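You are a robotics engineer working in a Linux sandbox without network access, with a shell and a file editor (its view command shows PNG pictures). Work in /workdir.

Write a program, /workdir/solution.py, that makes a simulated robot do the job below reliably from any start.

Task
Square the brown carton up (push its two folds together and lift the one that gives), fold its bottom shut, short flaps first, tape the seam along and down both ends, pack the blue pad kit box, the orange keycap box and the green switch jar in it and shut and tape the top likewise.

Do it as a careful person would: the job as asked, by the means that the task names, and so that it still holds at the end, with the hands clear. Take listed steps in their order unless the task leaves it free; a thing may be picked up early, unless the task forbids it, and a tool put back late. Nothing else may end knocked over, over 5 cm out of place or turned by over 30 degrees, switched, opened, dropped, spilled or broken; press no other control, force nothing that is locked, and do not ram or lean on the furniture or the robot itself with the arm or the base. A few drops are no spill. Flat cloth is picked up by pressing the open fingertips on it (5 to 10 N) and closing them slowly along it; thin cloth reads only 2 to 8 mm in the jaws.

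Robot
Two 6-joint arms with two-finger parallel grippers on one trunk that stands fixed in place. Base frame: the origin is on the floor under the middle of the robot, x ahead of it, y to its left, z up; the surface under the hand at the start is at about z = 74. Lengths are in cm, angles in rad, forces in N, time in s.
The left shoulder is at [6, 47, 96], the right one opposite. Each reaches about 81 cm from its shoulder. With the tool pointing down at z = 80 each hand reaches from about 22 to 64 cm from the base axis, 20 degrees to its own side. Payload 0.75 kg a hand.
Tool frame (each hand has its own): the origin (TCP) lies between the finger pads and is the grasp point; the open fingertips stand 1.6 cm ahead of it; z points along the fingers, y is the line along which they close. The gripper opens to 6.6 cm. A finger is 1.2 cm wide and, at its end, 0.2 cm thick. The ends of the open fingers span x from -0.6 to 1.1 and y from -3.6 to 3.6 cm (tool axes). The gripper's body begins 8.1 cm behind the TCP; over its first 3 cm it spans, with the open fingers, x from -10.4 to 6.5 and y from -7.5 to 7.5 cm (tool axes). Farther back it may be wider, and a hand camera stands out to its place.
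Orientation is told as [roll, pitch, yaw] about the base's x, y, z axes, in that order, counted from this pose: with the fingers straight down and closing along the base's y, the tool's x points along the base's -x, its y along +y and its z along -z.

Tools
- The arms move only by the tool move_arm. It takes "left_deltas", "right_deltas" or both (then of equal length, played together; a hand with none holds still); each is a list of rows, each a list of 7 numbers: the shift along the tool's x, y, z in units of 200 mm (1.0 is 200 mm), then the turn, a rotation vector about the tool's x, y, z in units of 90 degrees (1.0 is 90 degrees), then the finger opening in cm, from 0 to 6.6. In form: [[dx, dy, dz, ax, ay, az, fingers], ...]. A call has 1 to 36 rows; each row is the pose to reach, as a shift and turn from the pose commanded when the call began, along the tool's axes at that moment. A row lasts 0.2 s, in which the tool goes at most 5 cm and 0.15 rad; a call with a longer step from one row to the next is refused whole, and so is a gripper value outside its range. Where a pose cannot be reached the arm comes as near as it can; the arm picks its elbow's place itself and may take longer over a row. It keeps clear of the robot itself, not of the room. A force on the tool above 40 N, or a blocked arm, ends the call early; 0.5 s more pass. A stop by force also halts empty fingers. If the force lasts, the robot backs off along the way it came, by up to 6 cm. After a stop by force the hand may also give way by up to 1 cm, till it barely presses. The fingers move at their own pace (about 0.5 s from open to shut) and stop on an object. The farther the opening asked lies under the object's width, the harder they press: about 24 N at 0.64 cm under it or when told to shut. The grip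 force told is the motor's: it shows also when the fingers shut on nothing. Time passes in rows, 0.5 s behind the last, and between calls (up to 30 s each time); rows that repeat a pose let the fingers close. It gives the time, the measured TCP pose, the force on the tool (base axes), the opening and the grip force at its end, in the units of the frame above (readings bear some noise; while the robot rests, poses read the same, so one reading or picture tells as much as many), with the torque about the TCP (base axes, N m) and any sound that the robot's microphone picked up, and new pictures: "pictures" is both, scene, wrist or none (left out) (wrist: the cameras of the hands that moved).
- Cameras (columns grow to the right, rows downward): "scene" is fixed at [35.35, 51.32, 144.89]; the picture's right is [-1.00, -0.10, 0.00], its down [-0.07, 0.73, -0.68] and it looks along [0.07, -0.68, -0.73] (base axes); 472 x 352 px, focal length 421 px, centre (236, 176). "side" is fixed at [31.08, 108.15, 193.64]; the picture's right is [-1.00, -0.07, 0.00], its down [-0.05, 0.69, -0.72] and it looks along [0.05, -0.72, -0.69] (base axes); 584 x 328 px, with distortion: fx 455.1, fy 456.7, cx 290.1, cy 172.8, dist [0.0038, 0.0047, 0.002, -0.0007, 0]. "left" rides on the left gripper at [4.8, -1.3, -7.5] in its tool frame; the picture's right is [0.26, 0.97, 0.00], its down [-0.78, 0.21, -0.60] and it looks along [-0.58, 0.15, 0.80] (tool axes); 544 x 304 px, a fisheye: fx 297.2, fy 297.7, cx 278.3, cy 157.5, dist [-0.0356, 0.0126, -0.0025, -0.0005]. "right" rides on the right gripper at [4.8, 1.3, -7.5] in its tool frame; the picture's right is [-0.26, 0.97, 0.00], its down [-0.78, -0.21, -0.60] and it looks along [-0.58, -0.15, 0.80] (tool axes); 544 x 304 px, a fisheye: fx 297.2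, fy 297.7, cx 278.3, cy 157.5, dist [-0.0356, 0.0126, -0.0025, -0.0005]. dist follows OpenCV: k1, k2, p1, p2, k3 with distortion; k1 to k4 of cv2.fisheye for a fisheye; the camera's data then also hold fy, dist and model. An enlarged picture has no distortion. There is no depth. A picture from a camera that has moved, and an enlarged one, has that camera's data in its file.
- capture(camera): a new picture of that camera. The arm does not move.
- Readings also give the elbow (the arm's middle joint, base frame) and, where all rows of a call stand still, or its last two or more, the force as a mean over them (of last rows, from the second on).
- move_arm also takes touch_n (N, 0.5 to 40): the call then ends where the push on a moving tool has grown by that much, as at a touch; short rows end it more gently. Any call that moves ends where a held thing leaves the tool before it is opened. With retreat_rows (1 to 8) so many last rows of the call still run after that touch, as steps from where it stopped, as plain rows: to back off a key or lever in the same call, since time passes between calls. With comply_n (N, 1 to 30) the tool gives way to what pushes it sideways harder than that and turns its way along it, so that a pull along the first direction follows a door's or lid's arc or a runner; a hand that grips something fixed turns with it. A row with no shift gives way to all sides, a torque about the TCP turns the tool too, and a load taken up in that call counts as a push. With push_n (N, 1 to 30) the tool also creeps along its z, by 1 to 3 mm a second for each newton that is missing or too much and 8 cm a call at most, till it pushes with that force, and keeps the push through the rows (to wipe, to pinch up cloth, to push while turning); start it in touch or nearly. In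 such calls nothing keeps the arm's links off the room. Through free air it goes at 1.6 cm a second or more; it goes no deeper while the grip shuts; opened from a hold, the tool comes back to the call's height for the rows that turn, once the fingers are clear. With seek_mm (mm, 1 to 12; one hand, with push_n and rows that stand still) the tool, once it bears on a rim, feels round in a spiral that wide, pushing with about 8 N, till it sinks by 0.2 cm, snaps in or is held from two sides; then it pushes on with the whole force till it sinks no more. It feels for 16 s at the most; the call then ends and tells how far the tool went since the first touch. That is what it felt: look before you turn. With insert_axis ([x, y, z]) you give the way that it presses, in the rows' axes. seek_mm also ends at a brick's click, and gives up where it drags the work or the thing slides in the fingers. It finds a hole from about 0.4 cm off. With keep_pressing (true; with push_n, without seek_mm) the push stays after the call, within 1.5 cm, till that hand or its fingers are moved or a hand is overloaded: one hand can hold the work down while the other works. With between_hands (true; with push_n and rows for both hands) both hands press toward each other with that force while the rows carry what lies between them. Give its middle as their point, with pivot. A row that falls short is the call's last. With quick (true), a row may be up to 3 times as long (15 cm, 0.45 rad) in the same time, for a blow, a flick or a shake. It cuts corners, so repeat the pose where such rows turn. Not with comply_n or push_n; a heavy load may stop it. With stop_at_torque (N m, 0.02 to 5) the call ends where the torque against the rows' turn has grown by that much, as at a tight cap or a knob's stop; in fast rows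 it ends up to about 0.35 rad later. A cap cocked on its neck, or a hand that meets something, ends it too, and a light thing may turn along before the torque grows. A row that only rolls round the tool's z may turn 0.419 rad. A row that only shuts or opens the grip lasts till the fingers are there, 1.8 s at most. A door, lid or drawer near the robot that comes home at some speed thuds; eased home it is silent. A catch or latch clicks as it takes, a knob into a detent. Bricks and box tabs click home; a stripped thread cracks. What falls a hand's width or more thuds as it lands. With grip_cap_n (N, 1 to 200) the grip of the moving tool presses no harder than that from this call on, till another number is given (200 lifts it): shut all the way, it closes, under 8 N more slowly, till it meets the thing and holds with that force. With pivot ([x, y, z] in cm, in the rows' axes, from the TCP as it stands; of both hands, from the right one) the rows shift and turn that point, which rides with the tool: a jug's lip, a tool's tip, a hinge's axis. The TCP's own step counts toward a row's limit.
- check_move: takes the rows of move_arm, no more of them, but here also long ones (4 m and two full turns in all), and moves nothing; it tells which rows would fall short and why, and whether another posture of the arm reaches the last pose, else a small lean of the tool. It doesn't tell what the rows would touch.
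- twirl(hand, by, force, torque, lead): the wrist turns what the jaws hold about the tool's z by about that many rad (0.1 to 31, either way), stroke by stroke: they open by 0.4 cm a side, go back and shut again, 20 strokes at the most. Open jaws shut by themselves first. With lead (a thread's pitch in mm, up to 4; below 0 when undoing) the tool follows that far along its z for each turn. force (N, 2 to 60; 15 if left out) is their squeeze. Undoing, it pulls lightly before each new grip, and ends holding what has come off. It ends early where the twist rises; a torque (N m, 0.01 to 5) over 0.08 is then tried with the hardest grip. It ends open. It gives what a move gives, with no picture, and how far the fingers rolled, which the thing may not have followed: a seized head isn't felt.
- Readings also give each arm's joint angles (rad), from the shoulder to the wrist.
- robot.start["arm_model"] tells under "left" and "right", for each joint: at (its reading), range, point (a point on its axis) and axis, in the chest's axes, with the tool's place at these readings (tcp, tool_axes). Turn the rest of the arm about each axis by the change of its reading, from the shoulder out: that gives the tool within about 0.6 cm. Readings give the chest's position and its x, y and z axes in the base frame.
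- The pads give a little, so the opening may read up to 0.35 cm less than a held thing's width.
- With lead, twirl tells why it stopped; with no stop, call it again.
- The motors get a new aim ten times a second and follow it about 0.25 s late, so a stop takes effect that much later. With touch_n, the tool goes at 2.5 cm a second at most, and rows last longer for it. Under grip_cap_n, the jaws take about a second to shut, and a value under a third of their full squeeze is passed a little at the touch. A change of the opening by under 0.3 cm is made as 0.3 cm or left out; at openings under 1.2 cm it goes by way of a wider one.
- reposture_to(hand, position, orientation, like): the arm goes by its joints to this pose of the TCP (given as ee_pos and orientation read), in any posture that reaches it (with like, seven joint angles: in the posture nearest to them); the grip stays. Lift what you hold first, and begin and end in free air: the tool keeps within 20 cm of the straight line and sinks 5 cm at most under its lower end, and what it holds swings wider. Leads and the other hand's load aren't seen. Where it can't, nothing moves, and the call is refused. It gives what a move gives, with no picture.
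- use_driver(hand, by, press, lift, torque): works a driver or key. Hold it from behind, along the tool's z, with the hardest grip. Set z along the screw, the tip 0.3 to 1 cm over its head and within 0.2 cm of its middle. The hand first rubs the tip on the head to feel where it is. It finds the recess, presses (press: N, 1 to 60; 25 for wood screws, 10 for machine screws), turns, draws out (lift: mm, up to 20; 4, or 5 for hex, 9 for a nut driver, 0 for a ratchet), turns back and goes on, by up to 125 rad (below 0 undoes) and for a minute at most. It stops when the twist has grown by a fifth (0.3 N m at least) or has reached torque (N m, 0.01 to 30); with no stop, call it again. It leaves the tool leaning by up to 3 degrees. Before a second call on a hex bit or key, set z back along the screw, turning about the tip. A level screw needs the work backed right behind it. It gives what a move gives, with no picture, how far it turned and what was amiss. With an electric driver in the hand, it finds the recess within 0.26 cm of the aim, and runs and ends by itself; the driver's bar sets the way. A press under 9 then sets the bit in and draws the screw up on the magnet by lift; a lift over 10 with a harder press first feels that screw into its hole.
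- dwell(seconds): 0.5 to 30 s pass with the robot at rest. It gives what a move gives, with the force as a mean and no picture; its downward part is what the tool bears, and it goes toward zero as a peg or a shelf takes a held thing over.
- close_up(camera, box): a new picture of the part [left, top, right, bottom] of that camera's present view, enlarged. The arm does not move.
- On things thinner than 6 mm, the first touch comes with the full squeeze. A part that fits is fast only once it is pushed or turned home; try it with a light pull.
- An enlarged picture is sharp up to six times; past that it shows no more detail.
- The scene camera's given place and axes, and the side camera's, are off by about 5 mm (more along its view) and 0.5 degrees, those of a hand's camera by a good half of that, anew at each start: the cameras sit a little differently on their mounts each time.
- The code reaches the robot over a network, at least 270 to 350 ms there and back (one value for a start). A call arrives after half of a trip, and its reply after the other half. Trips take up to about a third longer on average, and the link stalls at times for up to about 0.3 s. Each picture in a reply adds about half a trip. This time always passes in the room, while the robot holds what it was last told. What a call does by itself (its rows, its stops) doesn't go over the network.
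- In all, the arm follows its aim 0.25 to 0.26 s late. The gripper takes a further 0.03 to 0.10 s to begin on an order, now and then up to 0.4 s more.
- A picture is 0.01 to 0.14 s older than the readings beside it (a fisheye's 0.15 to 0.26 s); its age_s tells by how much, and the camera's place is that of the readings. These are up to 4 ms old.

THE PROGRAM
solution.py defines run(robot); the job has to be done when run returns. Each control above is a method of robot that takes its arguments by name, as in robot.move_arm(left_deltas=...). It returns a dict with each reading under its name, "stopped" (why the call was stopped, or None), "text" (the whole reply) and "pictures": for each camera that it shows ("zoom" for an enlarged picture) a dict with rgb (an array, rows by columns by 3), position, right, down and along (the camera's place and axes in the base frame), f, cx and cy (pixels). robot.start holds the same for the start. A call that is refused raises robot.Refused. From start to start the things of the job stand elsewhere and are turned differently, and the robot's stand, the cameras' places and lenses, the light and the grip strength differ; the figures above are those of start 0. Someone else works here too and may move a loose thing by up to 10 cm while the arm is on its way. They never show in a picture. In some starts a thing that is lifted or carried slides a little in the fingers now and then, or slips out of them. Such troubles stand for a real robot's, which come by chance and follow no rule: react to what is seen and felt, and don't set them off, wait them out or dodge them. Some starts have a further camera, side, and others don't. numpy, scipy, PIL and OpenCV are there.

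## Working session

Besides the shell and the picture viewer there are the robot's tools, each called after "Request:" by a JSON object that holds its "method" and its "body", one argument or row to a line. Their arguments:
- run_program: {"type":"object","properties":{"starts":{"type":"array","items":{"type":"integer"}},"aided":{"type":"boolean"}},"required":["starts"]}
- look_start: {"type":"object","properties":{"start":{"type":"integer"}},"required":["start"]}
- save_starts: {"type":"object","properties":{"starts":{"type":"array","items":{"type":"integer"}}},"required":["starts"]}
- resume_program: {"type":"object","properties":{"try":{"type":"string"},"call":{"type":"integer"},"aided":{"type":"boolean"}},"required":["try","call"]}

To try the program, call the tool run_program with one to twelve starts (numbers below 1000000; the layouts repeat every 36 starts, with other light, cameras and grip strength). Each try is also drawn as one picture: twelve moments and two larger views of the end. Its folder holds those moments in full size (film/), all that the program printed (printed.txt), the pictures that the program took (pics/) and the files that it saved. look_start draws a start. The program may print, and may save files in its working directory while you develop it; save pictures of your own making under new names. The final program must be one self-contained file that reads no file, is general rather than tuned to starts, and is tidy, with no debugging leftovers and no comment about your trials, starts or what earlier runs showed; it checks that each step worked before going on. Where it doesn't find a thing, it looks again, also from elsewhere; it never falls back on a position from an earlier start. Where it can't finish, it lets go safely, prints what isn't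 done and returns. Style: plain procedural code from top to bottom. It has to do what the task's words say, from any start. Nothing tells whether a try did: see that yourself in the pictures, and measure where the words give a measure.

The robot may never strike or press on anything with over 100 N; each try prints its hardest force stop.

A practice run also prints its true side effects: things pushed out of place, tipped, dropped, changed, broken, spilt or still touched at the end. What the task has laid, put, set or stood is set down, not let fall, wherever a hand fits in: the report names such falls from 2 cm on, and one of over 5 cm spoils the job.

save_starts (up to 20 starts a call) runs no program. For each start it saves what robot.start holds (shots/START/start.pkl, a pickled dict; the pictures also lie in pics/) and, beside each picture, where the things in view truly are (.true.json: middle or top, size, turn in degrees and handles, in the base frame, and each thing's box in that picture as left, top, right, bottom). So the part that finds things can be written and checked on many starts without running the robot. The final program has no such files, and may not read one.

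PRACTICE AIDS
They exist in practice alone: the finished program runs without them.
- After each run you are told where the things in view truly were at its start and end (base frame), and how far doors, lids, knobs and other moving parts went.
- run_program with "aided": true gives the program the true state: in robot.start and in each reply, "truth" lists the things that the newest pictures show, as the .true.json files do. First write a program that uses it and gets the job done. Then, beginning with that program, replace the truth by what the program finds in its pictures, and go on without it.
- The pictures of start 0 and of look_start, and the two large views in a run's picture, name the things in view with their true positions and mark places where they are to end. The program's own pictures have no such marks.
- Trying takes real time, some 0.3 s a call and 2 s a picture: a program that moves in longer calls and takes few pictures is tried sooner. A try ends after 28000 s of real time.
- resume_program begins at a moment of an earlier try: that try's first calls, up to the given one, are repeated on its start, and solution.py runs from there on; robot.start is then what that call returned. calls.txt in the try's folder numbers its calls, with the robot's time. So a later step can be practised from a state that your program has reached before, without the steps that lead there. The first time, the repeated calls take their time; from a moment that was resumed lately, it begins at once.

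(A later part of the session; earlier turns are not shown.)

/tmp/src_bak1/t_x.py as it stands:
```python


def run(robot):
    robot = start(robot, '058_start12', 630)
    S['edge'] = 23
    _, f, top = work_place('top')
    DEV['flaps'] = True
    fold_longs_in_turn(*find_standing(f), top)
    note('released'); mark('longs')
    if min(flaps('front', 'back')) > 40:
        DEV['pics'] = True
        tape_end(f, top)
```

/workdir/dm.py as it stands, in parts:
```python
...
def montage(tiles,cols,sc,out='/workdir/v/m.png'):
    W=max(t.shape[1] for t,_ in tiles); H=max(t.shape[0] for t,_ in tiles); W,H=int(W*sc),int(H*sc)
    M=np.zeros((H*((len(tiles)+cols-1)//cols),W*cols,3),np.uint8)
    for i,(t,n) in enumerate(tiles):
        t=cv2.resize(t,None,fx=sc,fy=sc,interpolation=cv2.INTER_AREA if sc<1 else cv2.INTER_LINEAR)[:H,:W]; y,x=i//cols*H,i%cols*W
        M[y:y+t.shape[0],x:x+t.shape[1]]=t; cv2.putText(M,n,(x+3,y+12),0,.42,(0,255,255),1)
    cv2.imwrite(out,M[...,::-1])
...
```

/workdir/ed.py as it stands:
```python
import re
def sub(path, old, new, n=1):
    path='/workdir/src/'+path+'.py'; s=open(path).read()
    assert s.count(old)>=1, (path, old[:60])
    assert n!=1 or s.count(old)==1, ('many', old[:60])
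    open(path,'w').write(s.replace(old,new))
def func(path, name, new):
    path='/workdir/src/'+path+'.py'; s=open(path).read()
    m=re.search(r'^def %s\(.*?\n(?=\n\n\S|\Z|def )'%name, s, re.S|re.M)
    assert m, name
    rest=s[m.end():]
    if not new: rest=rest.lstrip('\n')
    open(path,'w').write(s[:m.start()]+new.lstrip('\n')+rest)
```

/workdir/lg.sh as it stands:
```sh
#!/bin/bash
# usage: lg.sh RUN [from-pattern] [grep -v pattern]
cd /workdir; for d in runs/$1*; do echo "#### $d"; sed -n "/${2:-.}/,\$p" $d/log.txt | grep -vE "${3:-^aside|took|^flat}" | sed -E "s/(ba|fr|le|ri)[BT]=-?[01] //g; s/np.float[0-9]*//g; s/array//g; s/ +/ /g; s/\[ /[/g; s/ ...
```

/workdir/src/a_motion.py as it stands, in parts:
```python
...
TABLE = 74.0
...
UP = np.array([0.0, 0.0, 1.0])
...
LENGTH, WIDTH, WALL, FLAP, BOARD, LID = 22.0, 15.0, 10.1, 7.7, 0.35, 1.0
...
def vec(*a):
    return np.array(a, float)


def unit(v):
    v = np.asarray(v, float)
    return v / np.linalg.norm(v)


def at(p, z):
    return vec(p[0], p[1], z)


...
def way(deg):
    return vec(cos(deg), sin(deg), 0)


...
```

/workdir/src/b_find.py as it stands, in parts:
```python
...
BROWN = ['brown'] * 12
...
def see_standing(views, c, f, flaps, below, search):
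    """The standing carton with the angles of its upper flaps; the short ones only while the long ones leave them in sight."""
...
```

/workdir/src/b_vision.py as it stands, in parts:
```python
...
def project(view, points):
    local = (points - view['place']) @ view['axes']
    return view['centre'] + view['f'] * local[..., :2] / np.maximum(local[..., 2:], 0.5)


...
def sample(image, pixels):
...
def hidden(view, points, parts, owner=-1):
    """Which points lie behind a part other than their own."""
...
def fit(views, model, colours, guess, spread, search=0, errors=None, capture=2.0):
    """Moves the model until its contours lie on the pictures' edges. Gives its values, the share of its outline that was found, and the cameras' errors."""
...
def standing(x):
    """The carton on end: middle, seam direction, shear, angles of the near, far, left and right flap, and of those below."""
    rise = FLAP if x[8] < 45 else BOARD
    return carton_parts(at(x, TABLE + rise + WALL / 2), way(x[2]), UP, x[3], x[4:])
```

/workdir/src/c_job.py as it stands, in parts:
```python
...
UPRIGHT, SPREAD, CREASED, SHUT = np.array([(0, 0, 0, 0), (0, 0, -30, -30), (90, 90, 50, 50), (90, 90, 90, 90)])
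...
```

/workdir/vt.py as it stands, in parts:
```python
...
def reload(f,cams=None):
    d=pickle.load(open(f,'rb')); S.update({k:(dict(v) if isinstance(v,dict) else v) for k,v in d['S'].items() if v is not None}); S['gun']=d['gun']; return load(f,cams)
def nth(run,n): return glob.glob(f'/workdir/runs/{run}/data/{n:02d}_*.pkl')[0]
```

View /workdir/v/m.png

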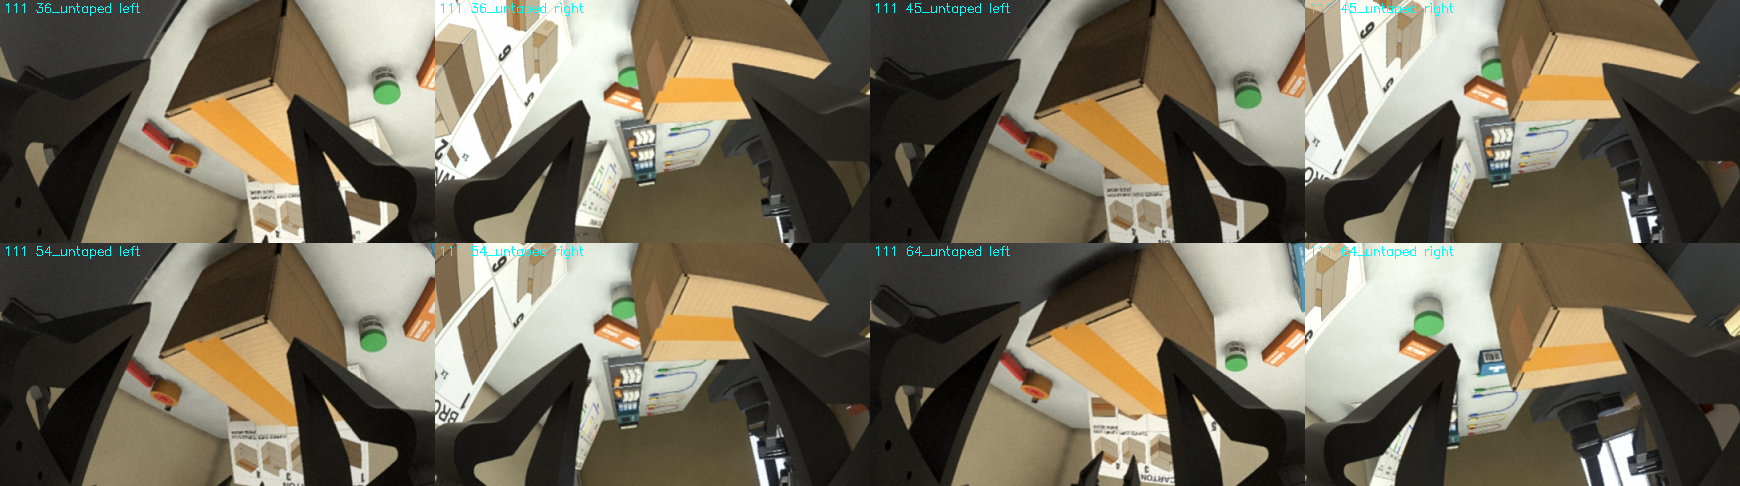

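```bash
cd /workdir && export OMP_NUM_THREADS=1 OPENBLAS_NUM_THREADS=1; cat > t18.py <<'E'
from vt import *
tiles=[]
for f in sorted(glob.glob('/workdir/runs/'+sys.argv[1]+'/data/*_untaped.pkl')):
    d=reload(f); a=d['args']; x,sh,E=fit(d['views'],standing,BROWN,a['x'],vec(0,0,0,2,0,0,0,0,0),3)
    V=list(map(corrected,d['views'],E)); parts=standing(x); row=[]
    for v,k in zip(V,(0,1)):
        w=parts[k]; o,side,up=w[1],w[5]-w[1],unit(w[3]-w[1]); top=o+side/2+up*(w[3]-w[1])[2]
        g=top+np.arange(-7,7,.06)[None,:,None]*unit(side)-np.arange(-1,9,.06)[:,None,None]*UP
        im=sample(v['rgb'],project(v,g)); im=np.clip(im*110/np.median(im),0,255); row.append(im)
    tiles.append((np.hstack(row).astype(np.uint8),d['tag']+' %.2f'%sh))
montage(tiles,4,1)
E
python3 t18.py '066*'; ./lg.sh 066_start114 . '^took|^flat|^ *\[' | grep -E "wall|^ on|mid e|end e|over|first|tilt|near|marks|side|front|snap" | cut -c1-120
```

```text
aside blue pad kit box [37.4 24.3 74 ] -3.5 ((2.1969), ([39., 32., 74]), ([-0.7, 0.7, 0 ]))
aside orange keycap box [49.8 20.7 74 ] -1.0 ((2.4984498), ([52., 24., 74]), ([0.7, 0.7, 0 ]))
hover [(0.02), (0.07)] span 39.41
 #20 side [16 -1.3 2.6 2.9 18.5] share 0.66 err [0.2 -0.1 0.3 0.4 0.6]
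 #21 front [14.1 -0.3 1.2 0.7 16.2] share 0.58 err [-0.4 0 0.2 0.4 -0.2]
 #22 front [15.1 0 1 0.1 18.2] share 0.56 err [0.4 -0.4 0 1.1 1.3]
 hover e=[0 0 -0] F=[11 9 1] roller [14.9 0.4 1 -1.2 17.4]
== hover call 406 t=516
 wall e=[2.7 -1 0.2] F=[17 5 -3] roller [12.7 -0.4 -7.7 0.7 14.9]
 on e=[0.1 -0.2 2.5] F=[5 4 6] roller [9.1 0.3 1.1 -2.1 11.4]
 #23 front [8.2 0.5 1 -2.2 9.9] share 0.76 err [-0.7 0.2 -0.1 -0.3 -0.9]
 mid e=[0.4 -0.3 2.5] F=[6 5 9] roller [3.3 0.1 1.1 -1.9 10.8]
 end e=[0.3 -0.2 2.5] F=[3 5 6] roller [-9.8 0.9 1 -2.3 9.9]
 over e=[-0.1 -0.3 0.9] F=[1 -4 -4] roller [-14.6 -0.1 -0.4 0.3 14 ]
 first e=[-1.4 -0.1 0.5] F=[-2 10 -2] roller [-12.5 0.2 -1.1 -0.2 18 ]
 tilt e=[-0.3 0 0.5] F=[-1 0 0] roller [-15.5 0.2 -2.5 0.7 53.9]
 near0 e=[-1.9 -0.2 -0.3] F=[-7 12 -4] roller [-12.6 0.2 -3.4 1.4 51.9]
 near e=[-1.6 -0.2 0.4] F=[-5 1 0] roller [-12.5 0.3 -8.8 1.4 51.3]
 TEXT 443 heard: snap
 marks 0.78 0 0 0 0 | 81 79 78 79 79 77 75 76 74 73 69 66 63 60 57 52 46 41 76 78 76 76 77 76 76 | 0 0 0 0
missing ['far end', 'near end']
 #29 side [15.5 1.1 1.6 -4.8 17.4] share 0.72 err [-0.3 0.2 0 -1.5 -0.2]
 #30 front [14.9 -0.4 1.4 2.4 17.6] share 0.46 err [-0.2 -0.4 0 1.3 -0.2]
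 #31 front [14.8 0.1 1.7 0.2 17.7] share 0.53 err [-0.2 -0.5 -0.1 1.8 -0.3]
 hover e=[-0.2 0.1 -0.2] F=[14 14 6] roller [14.9 0.4 1.3 -1.5 18 ]
== hover call 545 t=741
 wall e=[2.6 -1.2 0 ] F=[18 8 -2] roller [13 0.1 -7.4 0.3 16.2]
 on e=[0.1 -0.3 2.1] F=[9 7 8] roller [9.3 0.7 1 -1.9 11.8]
 #32 front [8.9 0.3 0.8 -0.6 11.1] share 0.52 err [-0.4 -0.4 -0.2 1.3 -0.7]
 mid e=[0.2 -0.4 2.1] F=[8 5 8] roller [3.6 0.8 1.1 -3.9 12 ]
 end e=[0.2 -0.2 2.1] F=[4 5 5] roller [-9.5 1 1.1 -3.6 10.9]
 over e=[0 -0.6 1.1] F=[2 2 -1] roller [-14.2 0.3 0.3 -2.7 15 ]
 first e=[-1.6 -0.2 1 ] F=[-4 8 2] roller [-12.3 0.9 0.1 -3 19.4]
 tilt e=[-0.2 -0.2 0.6] F=[0 0 0] roller [-15.4 0.1 -1.6 -0.6 55.3]
 near0 e=[-1.7 -0.3 -0.2] F=[-9 12 -4] roller [-12.7 0.5 -2.4 0.5 53.3]
 near e=[-1.5 -0.2 0.5] F=[-5 1 0] roller [-12.5 0.6 -7.6 0.5 53.3]
 TEXT 582 heard: snap
 marks 0.75 0 0 0 0 | 77 77 77 76 76 76 76 73 72 69 67 66 63 60 57 54 51 42 80 79 78 76 77 78 78 | 0 0 0 0
missing ['far end', 'near end']
 #38 side [14.9 -0.7 1.6 -0.5 16.3] share 0.75 err [-0.7 0.5 -0.1 -2 -1.6]
 #39 front [14.9 -0.2 1.8 1.5 18 ] share 0.49 err [-0.7 -0.2 0 -0.4 -1.4]
 #40 front [14.6 0.1 2 -0.1 17.6] share 0.52 err [-0.8 -0.2 0.1 -0.1 -1.6]
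 hover e=[-0.2 0 0.5] F=[8 7 2] roller [15.4 0.3 1.9 0 19.3]
== hover call 683 t=965
 wall e=[2.6 -1.3 0 ] F=[18 8 -2] roller [13 -0.8 -7.5 1.7 16.3]
 on e=[0.4 -0.2 2.1] F=[9 7 7] roller [10.8 0.2 0.9 -1.2 15 ]
 #41 front [9.9 -0.1 1.2 -0.2 12.8] share 0.58 err [-0.7 -0.2 0.3 1 -1.7]
 mid e=[0.2 -0.3 2.2] F=[7 6 8] roller [4.5 0.3 1.1 -2.4 14.8]
 end e=[0.2 -0.2 2.2] F=[5 6 8] roller [-8.4 0.6 1.1 -3.4 13.6]
 over e=[-0.1 -0.2 0.7] F=[2 5 -1] roller [-13.7 -0.1 -0.2 -1.4 16.6]
 first e=[-1.6 0 0.4] F=[-4 6 -2] roller [-12.6 0.5 -0.8 -2.2 18.9]
 tilt e=[-0.4 -0.1 0.4] F=[-1 0 -0] roller [-15.6 0.2 -1.7 -0.6 55.2]
 near0 e=[-1.9 0 -0.3] F=[-8 9 -5] roller [-12.6 0.6 -2.5 -0.7 53.3]
 near e=[-1.7 0 0.5] F=[-5 1 1] roller [-12.7 0.5 -7.7 0.5 53 ]
 TEXT 720 heard: snap
 marks 0.69 0 0 0 0 | 79 78 77 77 77 75 76 74 73 72 68 67 65 62 59 55 49 46 82 81 78 80 80 78 79 | 0 0 0 0
missing ['far end', 'near end']
 #47 side [14.6 -0.4 0.8 -0.2 17 ] share 0.72 err [-0.4 -0.2 0 0.4 -0.1]
 #48 front [14.9 -0.3 0.7 0.2 17.2] share 0.54 err [-0.1 -0.2 0 0.1 0.1]
 #49 front [15.2 -0.4 0.2 -1.1 16.9] share 0.41 err [-0.1 -0.3 0.3 -1.7 -0.3]
 hover e=[0 0 0] F=[5 3 -4] roller [14.9 0 -0.3 0.7 16.7]
== hover call 813 t=1178
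 wall e=[2.5 -1.8 0 ] F=[20 12 -0] roller [13.1 -0.2 -7.4 2.8 16.8]
 on e=[0 0 0] F=[1 0 -2] roller [10 1.5 1 -0.1 13.6]
 #50 front [9.2 1.2 1.3 -2.2 12.6] share 0.77 err [-0.8 -0.3 0.4 -2.1 -1 ]
 mid e=[-0.5 -0.1 2.1] F=[7 7 13] roller [3.3 1.5 1 -2.5 12.9]
 TEXT 832 heard: snap
 end e=[-0.1 -0.5 2.1] F=[4 7 12] roller [-8.6 1.6 1 -3.1 13.4]
 over e=[-0.4 -0.5 -1.1] F=[3 12 -0] roller [-14.1 0.3 -1.9 0.4 15.8]
 first e=[-1.8 -0.4 -1.1] F=[-5 -4 -5] roller [-12.7 1 -2.1 -0.8 18.9]
 TEXT 841 heard: rip, snap
 tilt e=[-0.3 -0.9 -0.9] F=[-1 1 -1] roller [-15.2 0.9 -2.6 -1.3 56.4]
 near0 e=[-1.9 -0.7 -1.5] F=[-7 9 -5] roller [-12.7 1.2 -3.6 0.9 53.1]
 near e=[-1.8 -0.8 -0.9] F=[-6 1 1] roller [-12.8 1.5 -9 -0.3 52.6]
 TEXT 851 heard: snap
 marks 0.74 0 0 0 0 | 77 76 77 78 77 74 73 72 70 69 68 66 63 61 58 55 51 45 82 82 81 82 79 81 79 | 0 0 0 0
missing ['far end', 'near end']
END ["the bottom's far end is not wholly taped", "the bottom's near end is not wholly taped", 'the long top flaps are no
```

View /workdir/v/m.png

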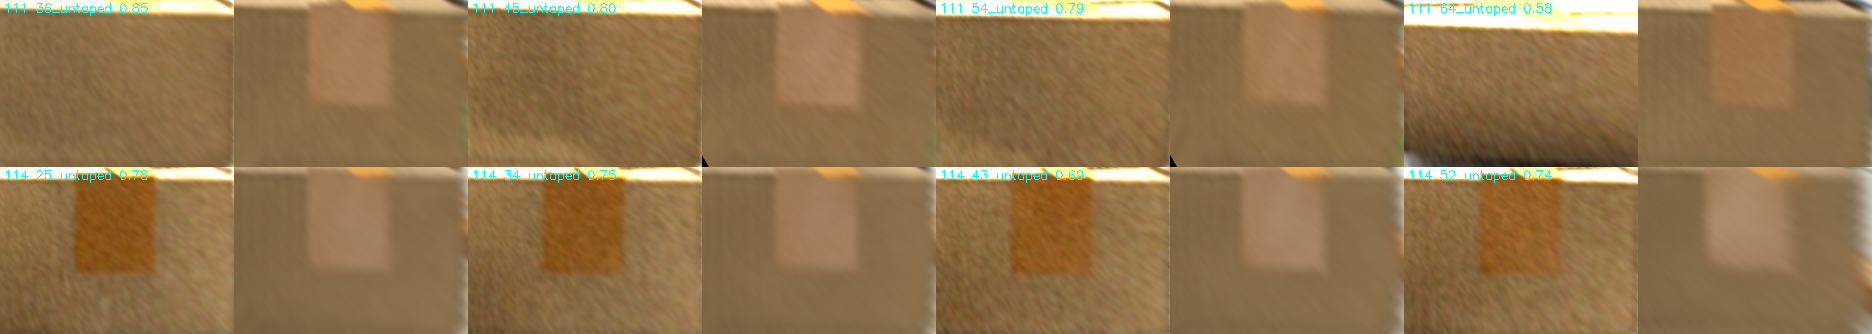

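```bash
cd /workdir; grep -h -E "over|first|tilt|near|snap|end e" runs/06[345]*/log.txt | sed -E 's/ +/ /g' | cut -c1-110 | head -70
```

```text
 hover r p=[ 47. -7.6 113.6] err=[ 0.1 -0. -0.1] F=[12. 11. 2.] o=2.16 g=31.8
hover: t=531 c=[35.1 -5.7 86.6] az=167 w=[-0. -0. -1.] baB=89 baT=2 frB=90 leB=90 leW=89 riB=90 
== hover call 476 t=531
 tilt r p=[ 6.3 2.6 104.4] err=[-0.2 0. 0.4] F=[-1. 0. -1.] o=2.16 g=32.5
tilt: t=592 c=[35. -5.7 86.6] az=166 w=[-0. -0. -1.] baB=90 frB=90 leB=90 leW=89 riB=90 
 near r p=[10.3 1.6 99. ] err=[-1.4 0.3 0.5] F=[-4. 1. 0.] o=2.21 g=33.2
near: t=607 c=[36.4 -5.7 86.7] az=170 w=[-0. -0. -1.] baB=90 frB=90 leB=90 leW=89 riB=90 
 TEXT 526 heard: snap
{'name': 'red tape gun', 'centre': [50.8, -46.3, 76.9], 'size': [30.7, 12.5, 5.8], 'yaw': -14.0, 'tilt': 0, 'f
 hover r p=[ 46.1 -2.8 106.1] err=[ 0. -0. -0.2] F=[12. 12. -1.] o=2.16 g=32.3
hover: t=1232 c=[34.2 -2.7 79.2] az=-4 w=[-0. -0. 1.] baB=90 baT=90 frT=90 leT=90 leW=89 riT=90 
== hover call 1107 t=1232
 TEXT 1118 heard: rip, snap, rip, rip, rip
 tilt r p=[ 4.4 1.2 97.2] err=[-0.3 0.1 0.6] F=[-2. 0. -0.] o=2.16 g=32.4
tilt: t=1292 c=[34.2 -2.7 79.2] az=-4 w=[-0. -0. 1.] baB=90 baT=90 frT=90 leT=90 leW=89 riT=90 
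 TEXT 1152 heard: rip, snap, rip
 near r p=[ 8.4 1.7 93.1] err=[-1.7 1. 2. ] F=[-5. 1. 8.] o=2.24 g=33.1
near: t=1308 c=[35.7 -2.4 79.2] az=-1 w=[-0. -0. 1.] baB=90 baT=90 frT=90 leT=90 leW=89 riT=90 
 TEXT 1157 heard: snap
{'name': 'red tape gun', 'centre': [52.1, -46.5, 76.9], 'size': [30.7, 12.5, 5.8], 'yaw': -9.0, 'tilt': 0, 'fo
 hover r p=[ 45.6 -8.2 114.5] err=[0.1 0. 0. ] F=[11. 11. 3.] o=2.17 g=20.9
hover: t=502 c=[34.2 -5.1 86.6] az=162 w=[-0. -0. -1.] baB=90 frB=90 leB=94 leW=87 riB=94 
== hover call 471 t=502
 TEXT 504 heard: rip, snap
 tilt r p=[ 5.8 5.6 104.7] err=[0.1 0.1 0.3] F=[ 0. -1. -1.] o=2.17 g=20.5
tilt: t=561 c=[34.2 -5.1 86.6] az=162 w=[-0. -0. -1.] baB=90 frB=90 leB=92 leW=87 riB=91 
 near r p=[ 9.6 4.1 99.4] err=[-1.3 0.3 0.5] F=[-6. 3. -0.] o=2.31 g=21.3
near: t=576 c=[34.8 -5.1 86.6] az=164 w=[-0. -0. -1.] baB=90 frB=90 frT=2 leB=91 leW=88 riB=90 
 TEXT 521 heard: snap
{'name': 'red tape gun', 'centre': [41.7, -60.8, 76.9], 'size': [30.7, 12.5, 5.8], 'yaw': -31.0, 'tilt': 0, 'f
 hover r p=[ 46.5 -6.3 107. ] err=[-0.1 0.1 0. ] F=[11. 11. -0.] o=2.17 g=21.2
hover: t=1112 c=[34.8 -4.2 79.2] az=-13 w=[-0. -0. 1.] baB=90 baT=90 frT=90 leT=90 leW=88 riB=90 riT=90 
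== hover call 1039 t=1112
 TEXT 1050 heard: rip, snap, rip, rip, rip
 tilt r p=[ 5.5 3.4 97.8] err=[-0.2 0.1 0.7] F=[-1. 1. -0.] o=2.17 g=20.3
tilt: t=1171 c=[34.8 -4.3 79.2] az=-13 w=[-0. -0. 1.] baB=90 baT=90 frT=90 leT=90 leW=88 riB=90 riT=90 
 near r p=[ 9.4 2.7 92.7] err=[-1.6 0.6 1.1] F=[-6. -0. 3.] o=2.34 g=20.7
near: t=1186 c=[34.9 -4.3 79.2] az=-13 w=[-0. -0. 1.] baB=90 baT=90 frT=90 leT=90 leW=88 riB=90 riT=90 
 TEXT 1096 heard: snap
{'name': 'red tape gun', 'centre': [42.8, -61.9, 76.9], 'size': [30.7, 12.5, 5.8], 'yaw': -33.0, 'tilt': 0, 'f
 hover r p=[ 48.4 -6.8 112.4] err=[ 0.1 -0. -0.1] F=[14. 12. 3.] o=2.17 g=32.3
hover: t=681 c=[35.8 -5.2 86.6] az=170 w=[-0. -0. -1.] baB=90 baT=3 frB=90 leB=90 leW=91 riB=94 
== hover call 634 t=681
 tilt r p=[ 7.8 0.8 104.1] err=[-0.2 -0. 0.6] F=[-0. 1. -0.] o=2.17 g=31.7
tilt: t=741 c=[35.7 -5.5 86.6] az=170 w=[-0. -0. -1.] baB=90 frB=90 leB=90 leW=91 riB=94 
 near r p=[12.4 -0. 98.7] err=[-0.9 0.2 0.6] F=[-4. 1. -0.] o=2.2 g=32.3
near: t=756 c=[35.8 -5.5 86.6] az=170 w=[-0. -0. -1.] baB=90 frB=90 leB=90 leW=91 riB=94 
 TEXT 684 heard: snap
{'name': 'red tape gun', 'centre': [53.0, -56.3, 76.9], 'size': [30.7, 12.5, 5.8], 'yaw': -19.0, 'tilt': 0, 'f
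 hover r p=[ 47.7 -8.5 113.5] err=[-0.1 0.2 -0. ] F=[13. 12. 2.] o=2.19 g=28.5
hover: t=587 c=[36.3 -5.8 86.6] az=164 w=[-0. -0. -1.] baB=90 frB=90 leB=90 leW=90 riB=91 
== hover call 525 t=587
 tilt r p=[ 7.9 3.3 104.4] err=[-0.3 -0. 0.7] F=[-1. 2. -0.] o=2.17 g=28.3
tilt: t=647 c=[36.3 -5.7 86.6] az=164 w=[-0. -0. -1.] baB=90 frB=90 leB=90 leW=90 riB=91 
 near r p=[11.4 2.3 98.8] err=[-1.9 0.5 0.6] F=[-7. 4. 1.] o=2.27 g=29.8
near: t=662 c=[37.4 -5.6 86.6] az=167 w=[-0. -0. -1.] baB=90 frB=90 frT=3 leB=90 leW=90 riB=91 
 TEXT 575 heard: snap
{'name': 'red tape gun', 'centre': [53.4, -52.8, 76.9], 'size': [30.7, 12.5, 5.8], 'yaw': -1.0, 'tilt': 0, 'fo
 hover r p=[ 46.4 -3.3 106.3] err=[ 0.2 -0.2 -0.1] F=[13. 12. -0.] o=2.19 g=28.5
hover: t=1248 c=[34.6 -1.8 79.2] az=-10 w=[-0. -0. 1.] baB=90 baT=90 frB=90 frT=90 leB=90 leT=90 leW=90 riB=90
== hover call 1111 t=1248
 TEXT 1122 heard: rip, snap, rip, rip, rip
 tilt r p=[ 5.2 4.8 97.3] err=[-0.3 0.1 0.7] F=[-1. 2. -0.] o=2.17 g=28.6
tilt: t=1307 c=[34.6 -1.9 79.2] az=-10 w=[-0. -0. 1.] baB=90 baT=90 frB=90 frT=90 leB=90 leT=90 leW=90 riB=90 
 TEXT 1156 heard: rip, snap, rip, rip
 near r p=[ 8.7 4.7 93.1] err=[-2.1 0.9 2. ] F=[-7. -0. 9.] o=2.27 g=30.5
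near: t=1322 c=[35.9 -1.7 79.2] az=-7 w=[-0. -0. 1.] baB=90 baT=90 frB=90 frT=90 leB=90 leT=90 leW=90 riB=90 r
 TEXT 1161 heard: snap
{'name': 'red tape gun', 'centre': [55.0, -53.6, 76.9], 'size': [30.7, 12.5, 5.8], 'yaw': 0.0, 'tilt': 0, 'foo
hover [np.float64(0.04), np.float64(0.08)] span 39.15
```

```bash
cd /workdir && python3 - <<'E'
from ed import *
func('b_find','tape_marks','''
def tape_marks(views, x):
    """How clearly tape shows, in the best view, at stations down the far end, along the seam and down the near end."""
    parts, f, l = standing(x), way(x[2]), way(x[2] + 90)
    top, end, wall = at(x, np.vstack(parts)[:, 2].max()), (LENGTH / 2 + BOARD + 0.1) * f, way(x[2] + x[3])
    down = np.arange(1.3, 4.4, 1)[:, None] * UP
    across = vec(-4.6, -4, -3.4, -1.6, -1.2, -0.8, 0.8, 1.2, 1.6, 3.4, 4, 4.6)[:, None]
    marks = []
    for stations, side in ((top + end - down, wall), (top + np.linspace(10.2, -10.2, 25)[:, None] * f, l), (top - end - down, wall)):
        grid, best = stations[:, None] + across * side, np.zeros(len(stations))
        for view in views:
            pixels = project(view, grid)
            seen = np.all((sample(view['seen'], pixels) > 0.9) & ~hidden(view, grid, parts), 1)
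            tints = sample(cv2.blur(np.dstack([view[k] for k in ('light', 'a', 'b')]), (5, 5)), pixels).reshape(-1, 4, 3, 3).mean(2)
            for level in np.moveaxis(tints @ vec((1, 2, 0), (0, 1, 1)).T, -1, 0):
                best = np.maximum(best, seen * np.minimum(level[:, 1] - level[:, 0], level[:, 2] - level[:, 3]))
        marks.append(best)
    return marks
''')
E
cat > t19.py <<'E'
from vt import *
for f in sorted(glob.glob('/workdir/runs/'+sys.argv[1]+'/data/*_untaped.pkl')):
    n=int(f.split('/')[-1].split('_')[0]); d0=reload(nth(f.split('/')[3],n-1)); a=d0['args']
    x0,sh0,E0=see_standing(d0['views'],a['c'],a['f'],SHUT,0 if a['top']>TABLE+WALL+FLAP else 90,6); V0=list(map(corrected,d0['views'],E0))
    d=reload(f); a=d['args']; x,sh,E=fit(d['views'],standing,BROWN,a['x'],vec(0,0,0,2,0,0,0,0,0),3)
    V=list(map(corrected,d['views'],E)); print(d['tag'],x[3],round(sh,2))
    for v in V0[:2]+V: print('   ',v['name'][0],' | '.join(' '.join('%d'%(100*q) for q in m) for m in tape_marks([v],x)))
E
export OMP_NUM_THREADS=1 OPENBLAS_NUM_THREADS=1; python3 t19.py '066*'; cat src/t_x.py
```

```text
111 36_untaped 88.78081391118214 0.85
    l 0 0 0 0 | 88 83 81 80 80 80 78 77 76 76 74 74 72 70 66 63 59 55 49 42 36 28 19 16 17 | 3 1 0 0
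    r 0 0 0 0 | 0 79 78 77 77 77 75 74 74 74 73 72 70 68 66 63 60 57 52 48 42 37 30 23 16 | 2 0 0 0
    l 0 0 0 0 | 0 0 0 0 0 0 0 0 0 0 0 0 0 0 0 0 0 82 81 80 82 78 80 78 78 | 0 0 0 0
    r 23 24 25 25 | 70 71 72 73 75 0 0 0 0 0 0 0 0 0 0 0 0 0 0 0 0 0 0 0 0 | 0 0 0 0
111 45_untaped 89.4121059962835 0.8
    l 0 0 0 0 | 85 83 80 79 79 78 77 77 76 75 73 73 70 68 65 62 57 51 46 40 32 23 16 16 15 | 0 0 0 0
    r 0 0 0 0 | 84 80 79 78 77 77 77 76 75 74 73 73 72 70 67 65 61 58 54 49 44 38 32 24 18 | 6 3 0 0
    l 0 0 0 0 | 0 0 0 0 0 0 0 0 0 0 0 0 0 0 0 0 0 84 85 84 83 83 81 81 79 | 0 0 0 0
    r 26 25 26 27 | 70 71 73 74 76 76 0 0 0 0 0 0 0 0 0 0 0 0 0 0 0 0 0 0 0 | 0 0 0 0
111 54_untaped 88.7534730728465 0.79
    l 0 0 0 0 | 78 79 78 77 77 76 74 74 72 73 72 69 67 67 64 60 55 51 45 38 30 21 12 10 6 | 13 6 2 0
    r 0 0 0 0 | 85 77 77 76 77 76 75 75 74 73 71 69 67 64 63 59 54 50 45 40 34 27 20 16 15 | 0 1 0 0
    l 0 0 0 0 | 0 0 0 0 0 0 0 0 0 0 0 0 0 0 0 0 86 83 84 82 83 82 81 81 79 | 0 0 0 0
    r 23 22 22 22 | 71 73 74 75 76 77 0 0 0 0 0 0 0 0 0 0 0 0 0 0 0 0 0 0 0 | 0 0 0 0
111 64_untaped 90.05942646550778 0.58
    l 0 0 0 0 | 76 72 68 68 66 62 59 53 48 41 34 27 19 17 16 15 13 13 0 15 18 18 18 27 38 | 0 0 0 0
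    r 0 0 0 0 | 71 73 70 68 66 63 60 56 51 44 38 31 23 16 17 16 14 0 0 0 0 0 0 0 20 | 18 22 0 0
    l 0 0 0 0 | 0 0 0 0 0 0 0 0 0 0 0 0 0 0 0 0 83 82 80 81 81 79 77 78 76 | 0 0 0 0
    r 24 24 26 24 | 72 71 67 65 61 55 0 0 0 0 0 0 0 0 0 0 0 0 0 0 0 0 0 0 0 | 0 0 0 0
114 25_untaped 87.90446100564486 0.78
    l 0 0 0 0 | 83 79 78 79 79 76 75 75 73 72 69 66 63 60 56 52 46 41 34 26 16 16 15 15 21 | 43 37 40 35
    r 0 0 0 0 | 73 69 69 69 68 67 65 64 61 60 57 54 51 48 44 39 34 28 21 15 13 13 13 13 16 | 0 15 5 8
    l 0 0 0 0 | 0 0 0 0 0 0 0 0 0 0 0 0 0 0 0 0 0 0 76 77 75 76 77 75 76 | 79 77 80 77
    r 20 21 22 21 | 67 74 74 74 75 76 0 0 0 0 0 0 0 0 0 0 0 0 0 0 0 0 0 0 0 | 0 0 0 0
114 34_untaped 88.00535978683659 0.75
    l 0 0 0 0 | 78 77 76 75 75 75 74 72 71 69 67 66 63 60 57 53 50 42 37 29 20 11 9 7 18 | 23 19 21 17
    r 0 0 0 0 | 74 69 69 68 68 67 66 64 63 61 59 56 54 50 47 42 37 31 25 18 13 14 13 13 15 | 7 18 28 26
    l 0 0 0 0 | 0 0 0 0 0 0 0 0 0 0 0 0 0 0 0 0 0 0 79 78 77 76 77 78 77 | 70 69 65 68
    r 19 20 21 20 | 73 75 75 76 76 76 76 0 0 0 0 0 0 0 0 0 0 0 0 0 0 0 0 0 0 | 0 0 0 0
114 43_untaped 87.89955667415073 0.69
    l 0 0 0 0 | 80 77 77 77 77 75 76 73 73 72 68 67 64 62 59 55 50 46 39 31 24 16 15 15 22 | 17 17 12 11
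    r 0 0 0 0 | 75 69 69 68 68 67 66 64 63 61 59 57 55 51 47 43 38 32 26 20 13 13 13 13 14 | 15 18 23 21
    l 0 0 0 0 | 0 0 0 0 0 0 0 0 0 0 0 0 0 0 0 0 0 0 81 79 78 79 79 77 79 | 68 61 61 61
    r 20 21 20 21 | 71 76 76 76 75 75 73 74 0 0 0 0 0 0 0 0 0 0 0 0 0 0 0 0 0 | 0 0 0 0
114 52_untaped 88.04508920030186 0.74
    l 0 0 0 0 | 78 72 73 73 73 73 73 71 70 68 67 66 63 61 58 55 50 45 39 30 24 16 10 9 22 | 16 16 13 14
    r 0 0 0 0 | 76 70 70 70 68 68 67 66 64 63 61 58 55 52 49 46 41 35 30 23 15 13 13 12 15 | 15 17 15 12
    l 0 0 0 0 | 0 0 0 0 0 0 0 0 0 0 0 0 0 0 0 0 0 0 81 82 81 81 79 80 79 | 50 45 44 43
    r 16 17 17 13 | 72 76 77 78 77 74 70 66 61 59 59 58 0 0 0 0 0 0 0 0 0 0 0 0 0 | 0 0 0 0


def run(robot):
    n = int(os.getcwd().split('start')[-1])
    call = [int(l.split()[3]) for l in open(f'/workdir/runs/060_start{n}/log.txt') if l.startswith('== dragged')][0]
    robot = start(robot, f'060_start{n}', call)
    S['lag'] = dict.fromkeys(HANDS, LAG)
    try:
        c, u, angle = find_tube(vec(38, -5, 74))
        square(c, u, angle, 1.0)
        go_clear(**{h: (vec(27, 30 * SIDE[h], 108), DOWN_AXES) for h in HANDS})
        for p in ((27, 30, 108), (36, 10, 92), (25, 35, 90), (45, 25, 85)):
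            travel(**{h: (vec(p[0], p[1] * SIDE[h] + (0 if p[1] > 15 else 8 * SIDE[h]), p[2] + (0 if p[1] > 15 else 6)), axes(-UP + 0.2 * way(-30 * SIDE[h]), way(130 * SIDE[h]))) for h in HANDS}) if p[2] > 86 else None
            S['lag'] = dict.fromkeys(HANDS, LAG); S['bias'] = dict.fromkeys(HANDS, np.zeros(6))
            feel_joints()
            log(p, *[f"{h[0]} lag {S['lag'][h] * 1000} bias {S['bias'][h] * 1000}" for h in HANDS])
    except Exception as e:
        log('FAILED', repr(e))
```

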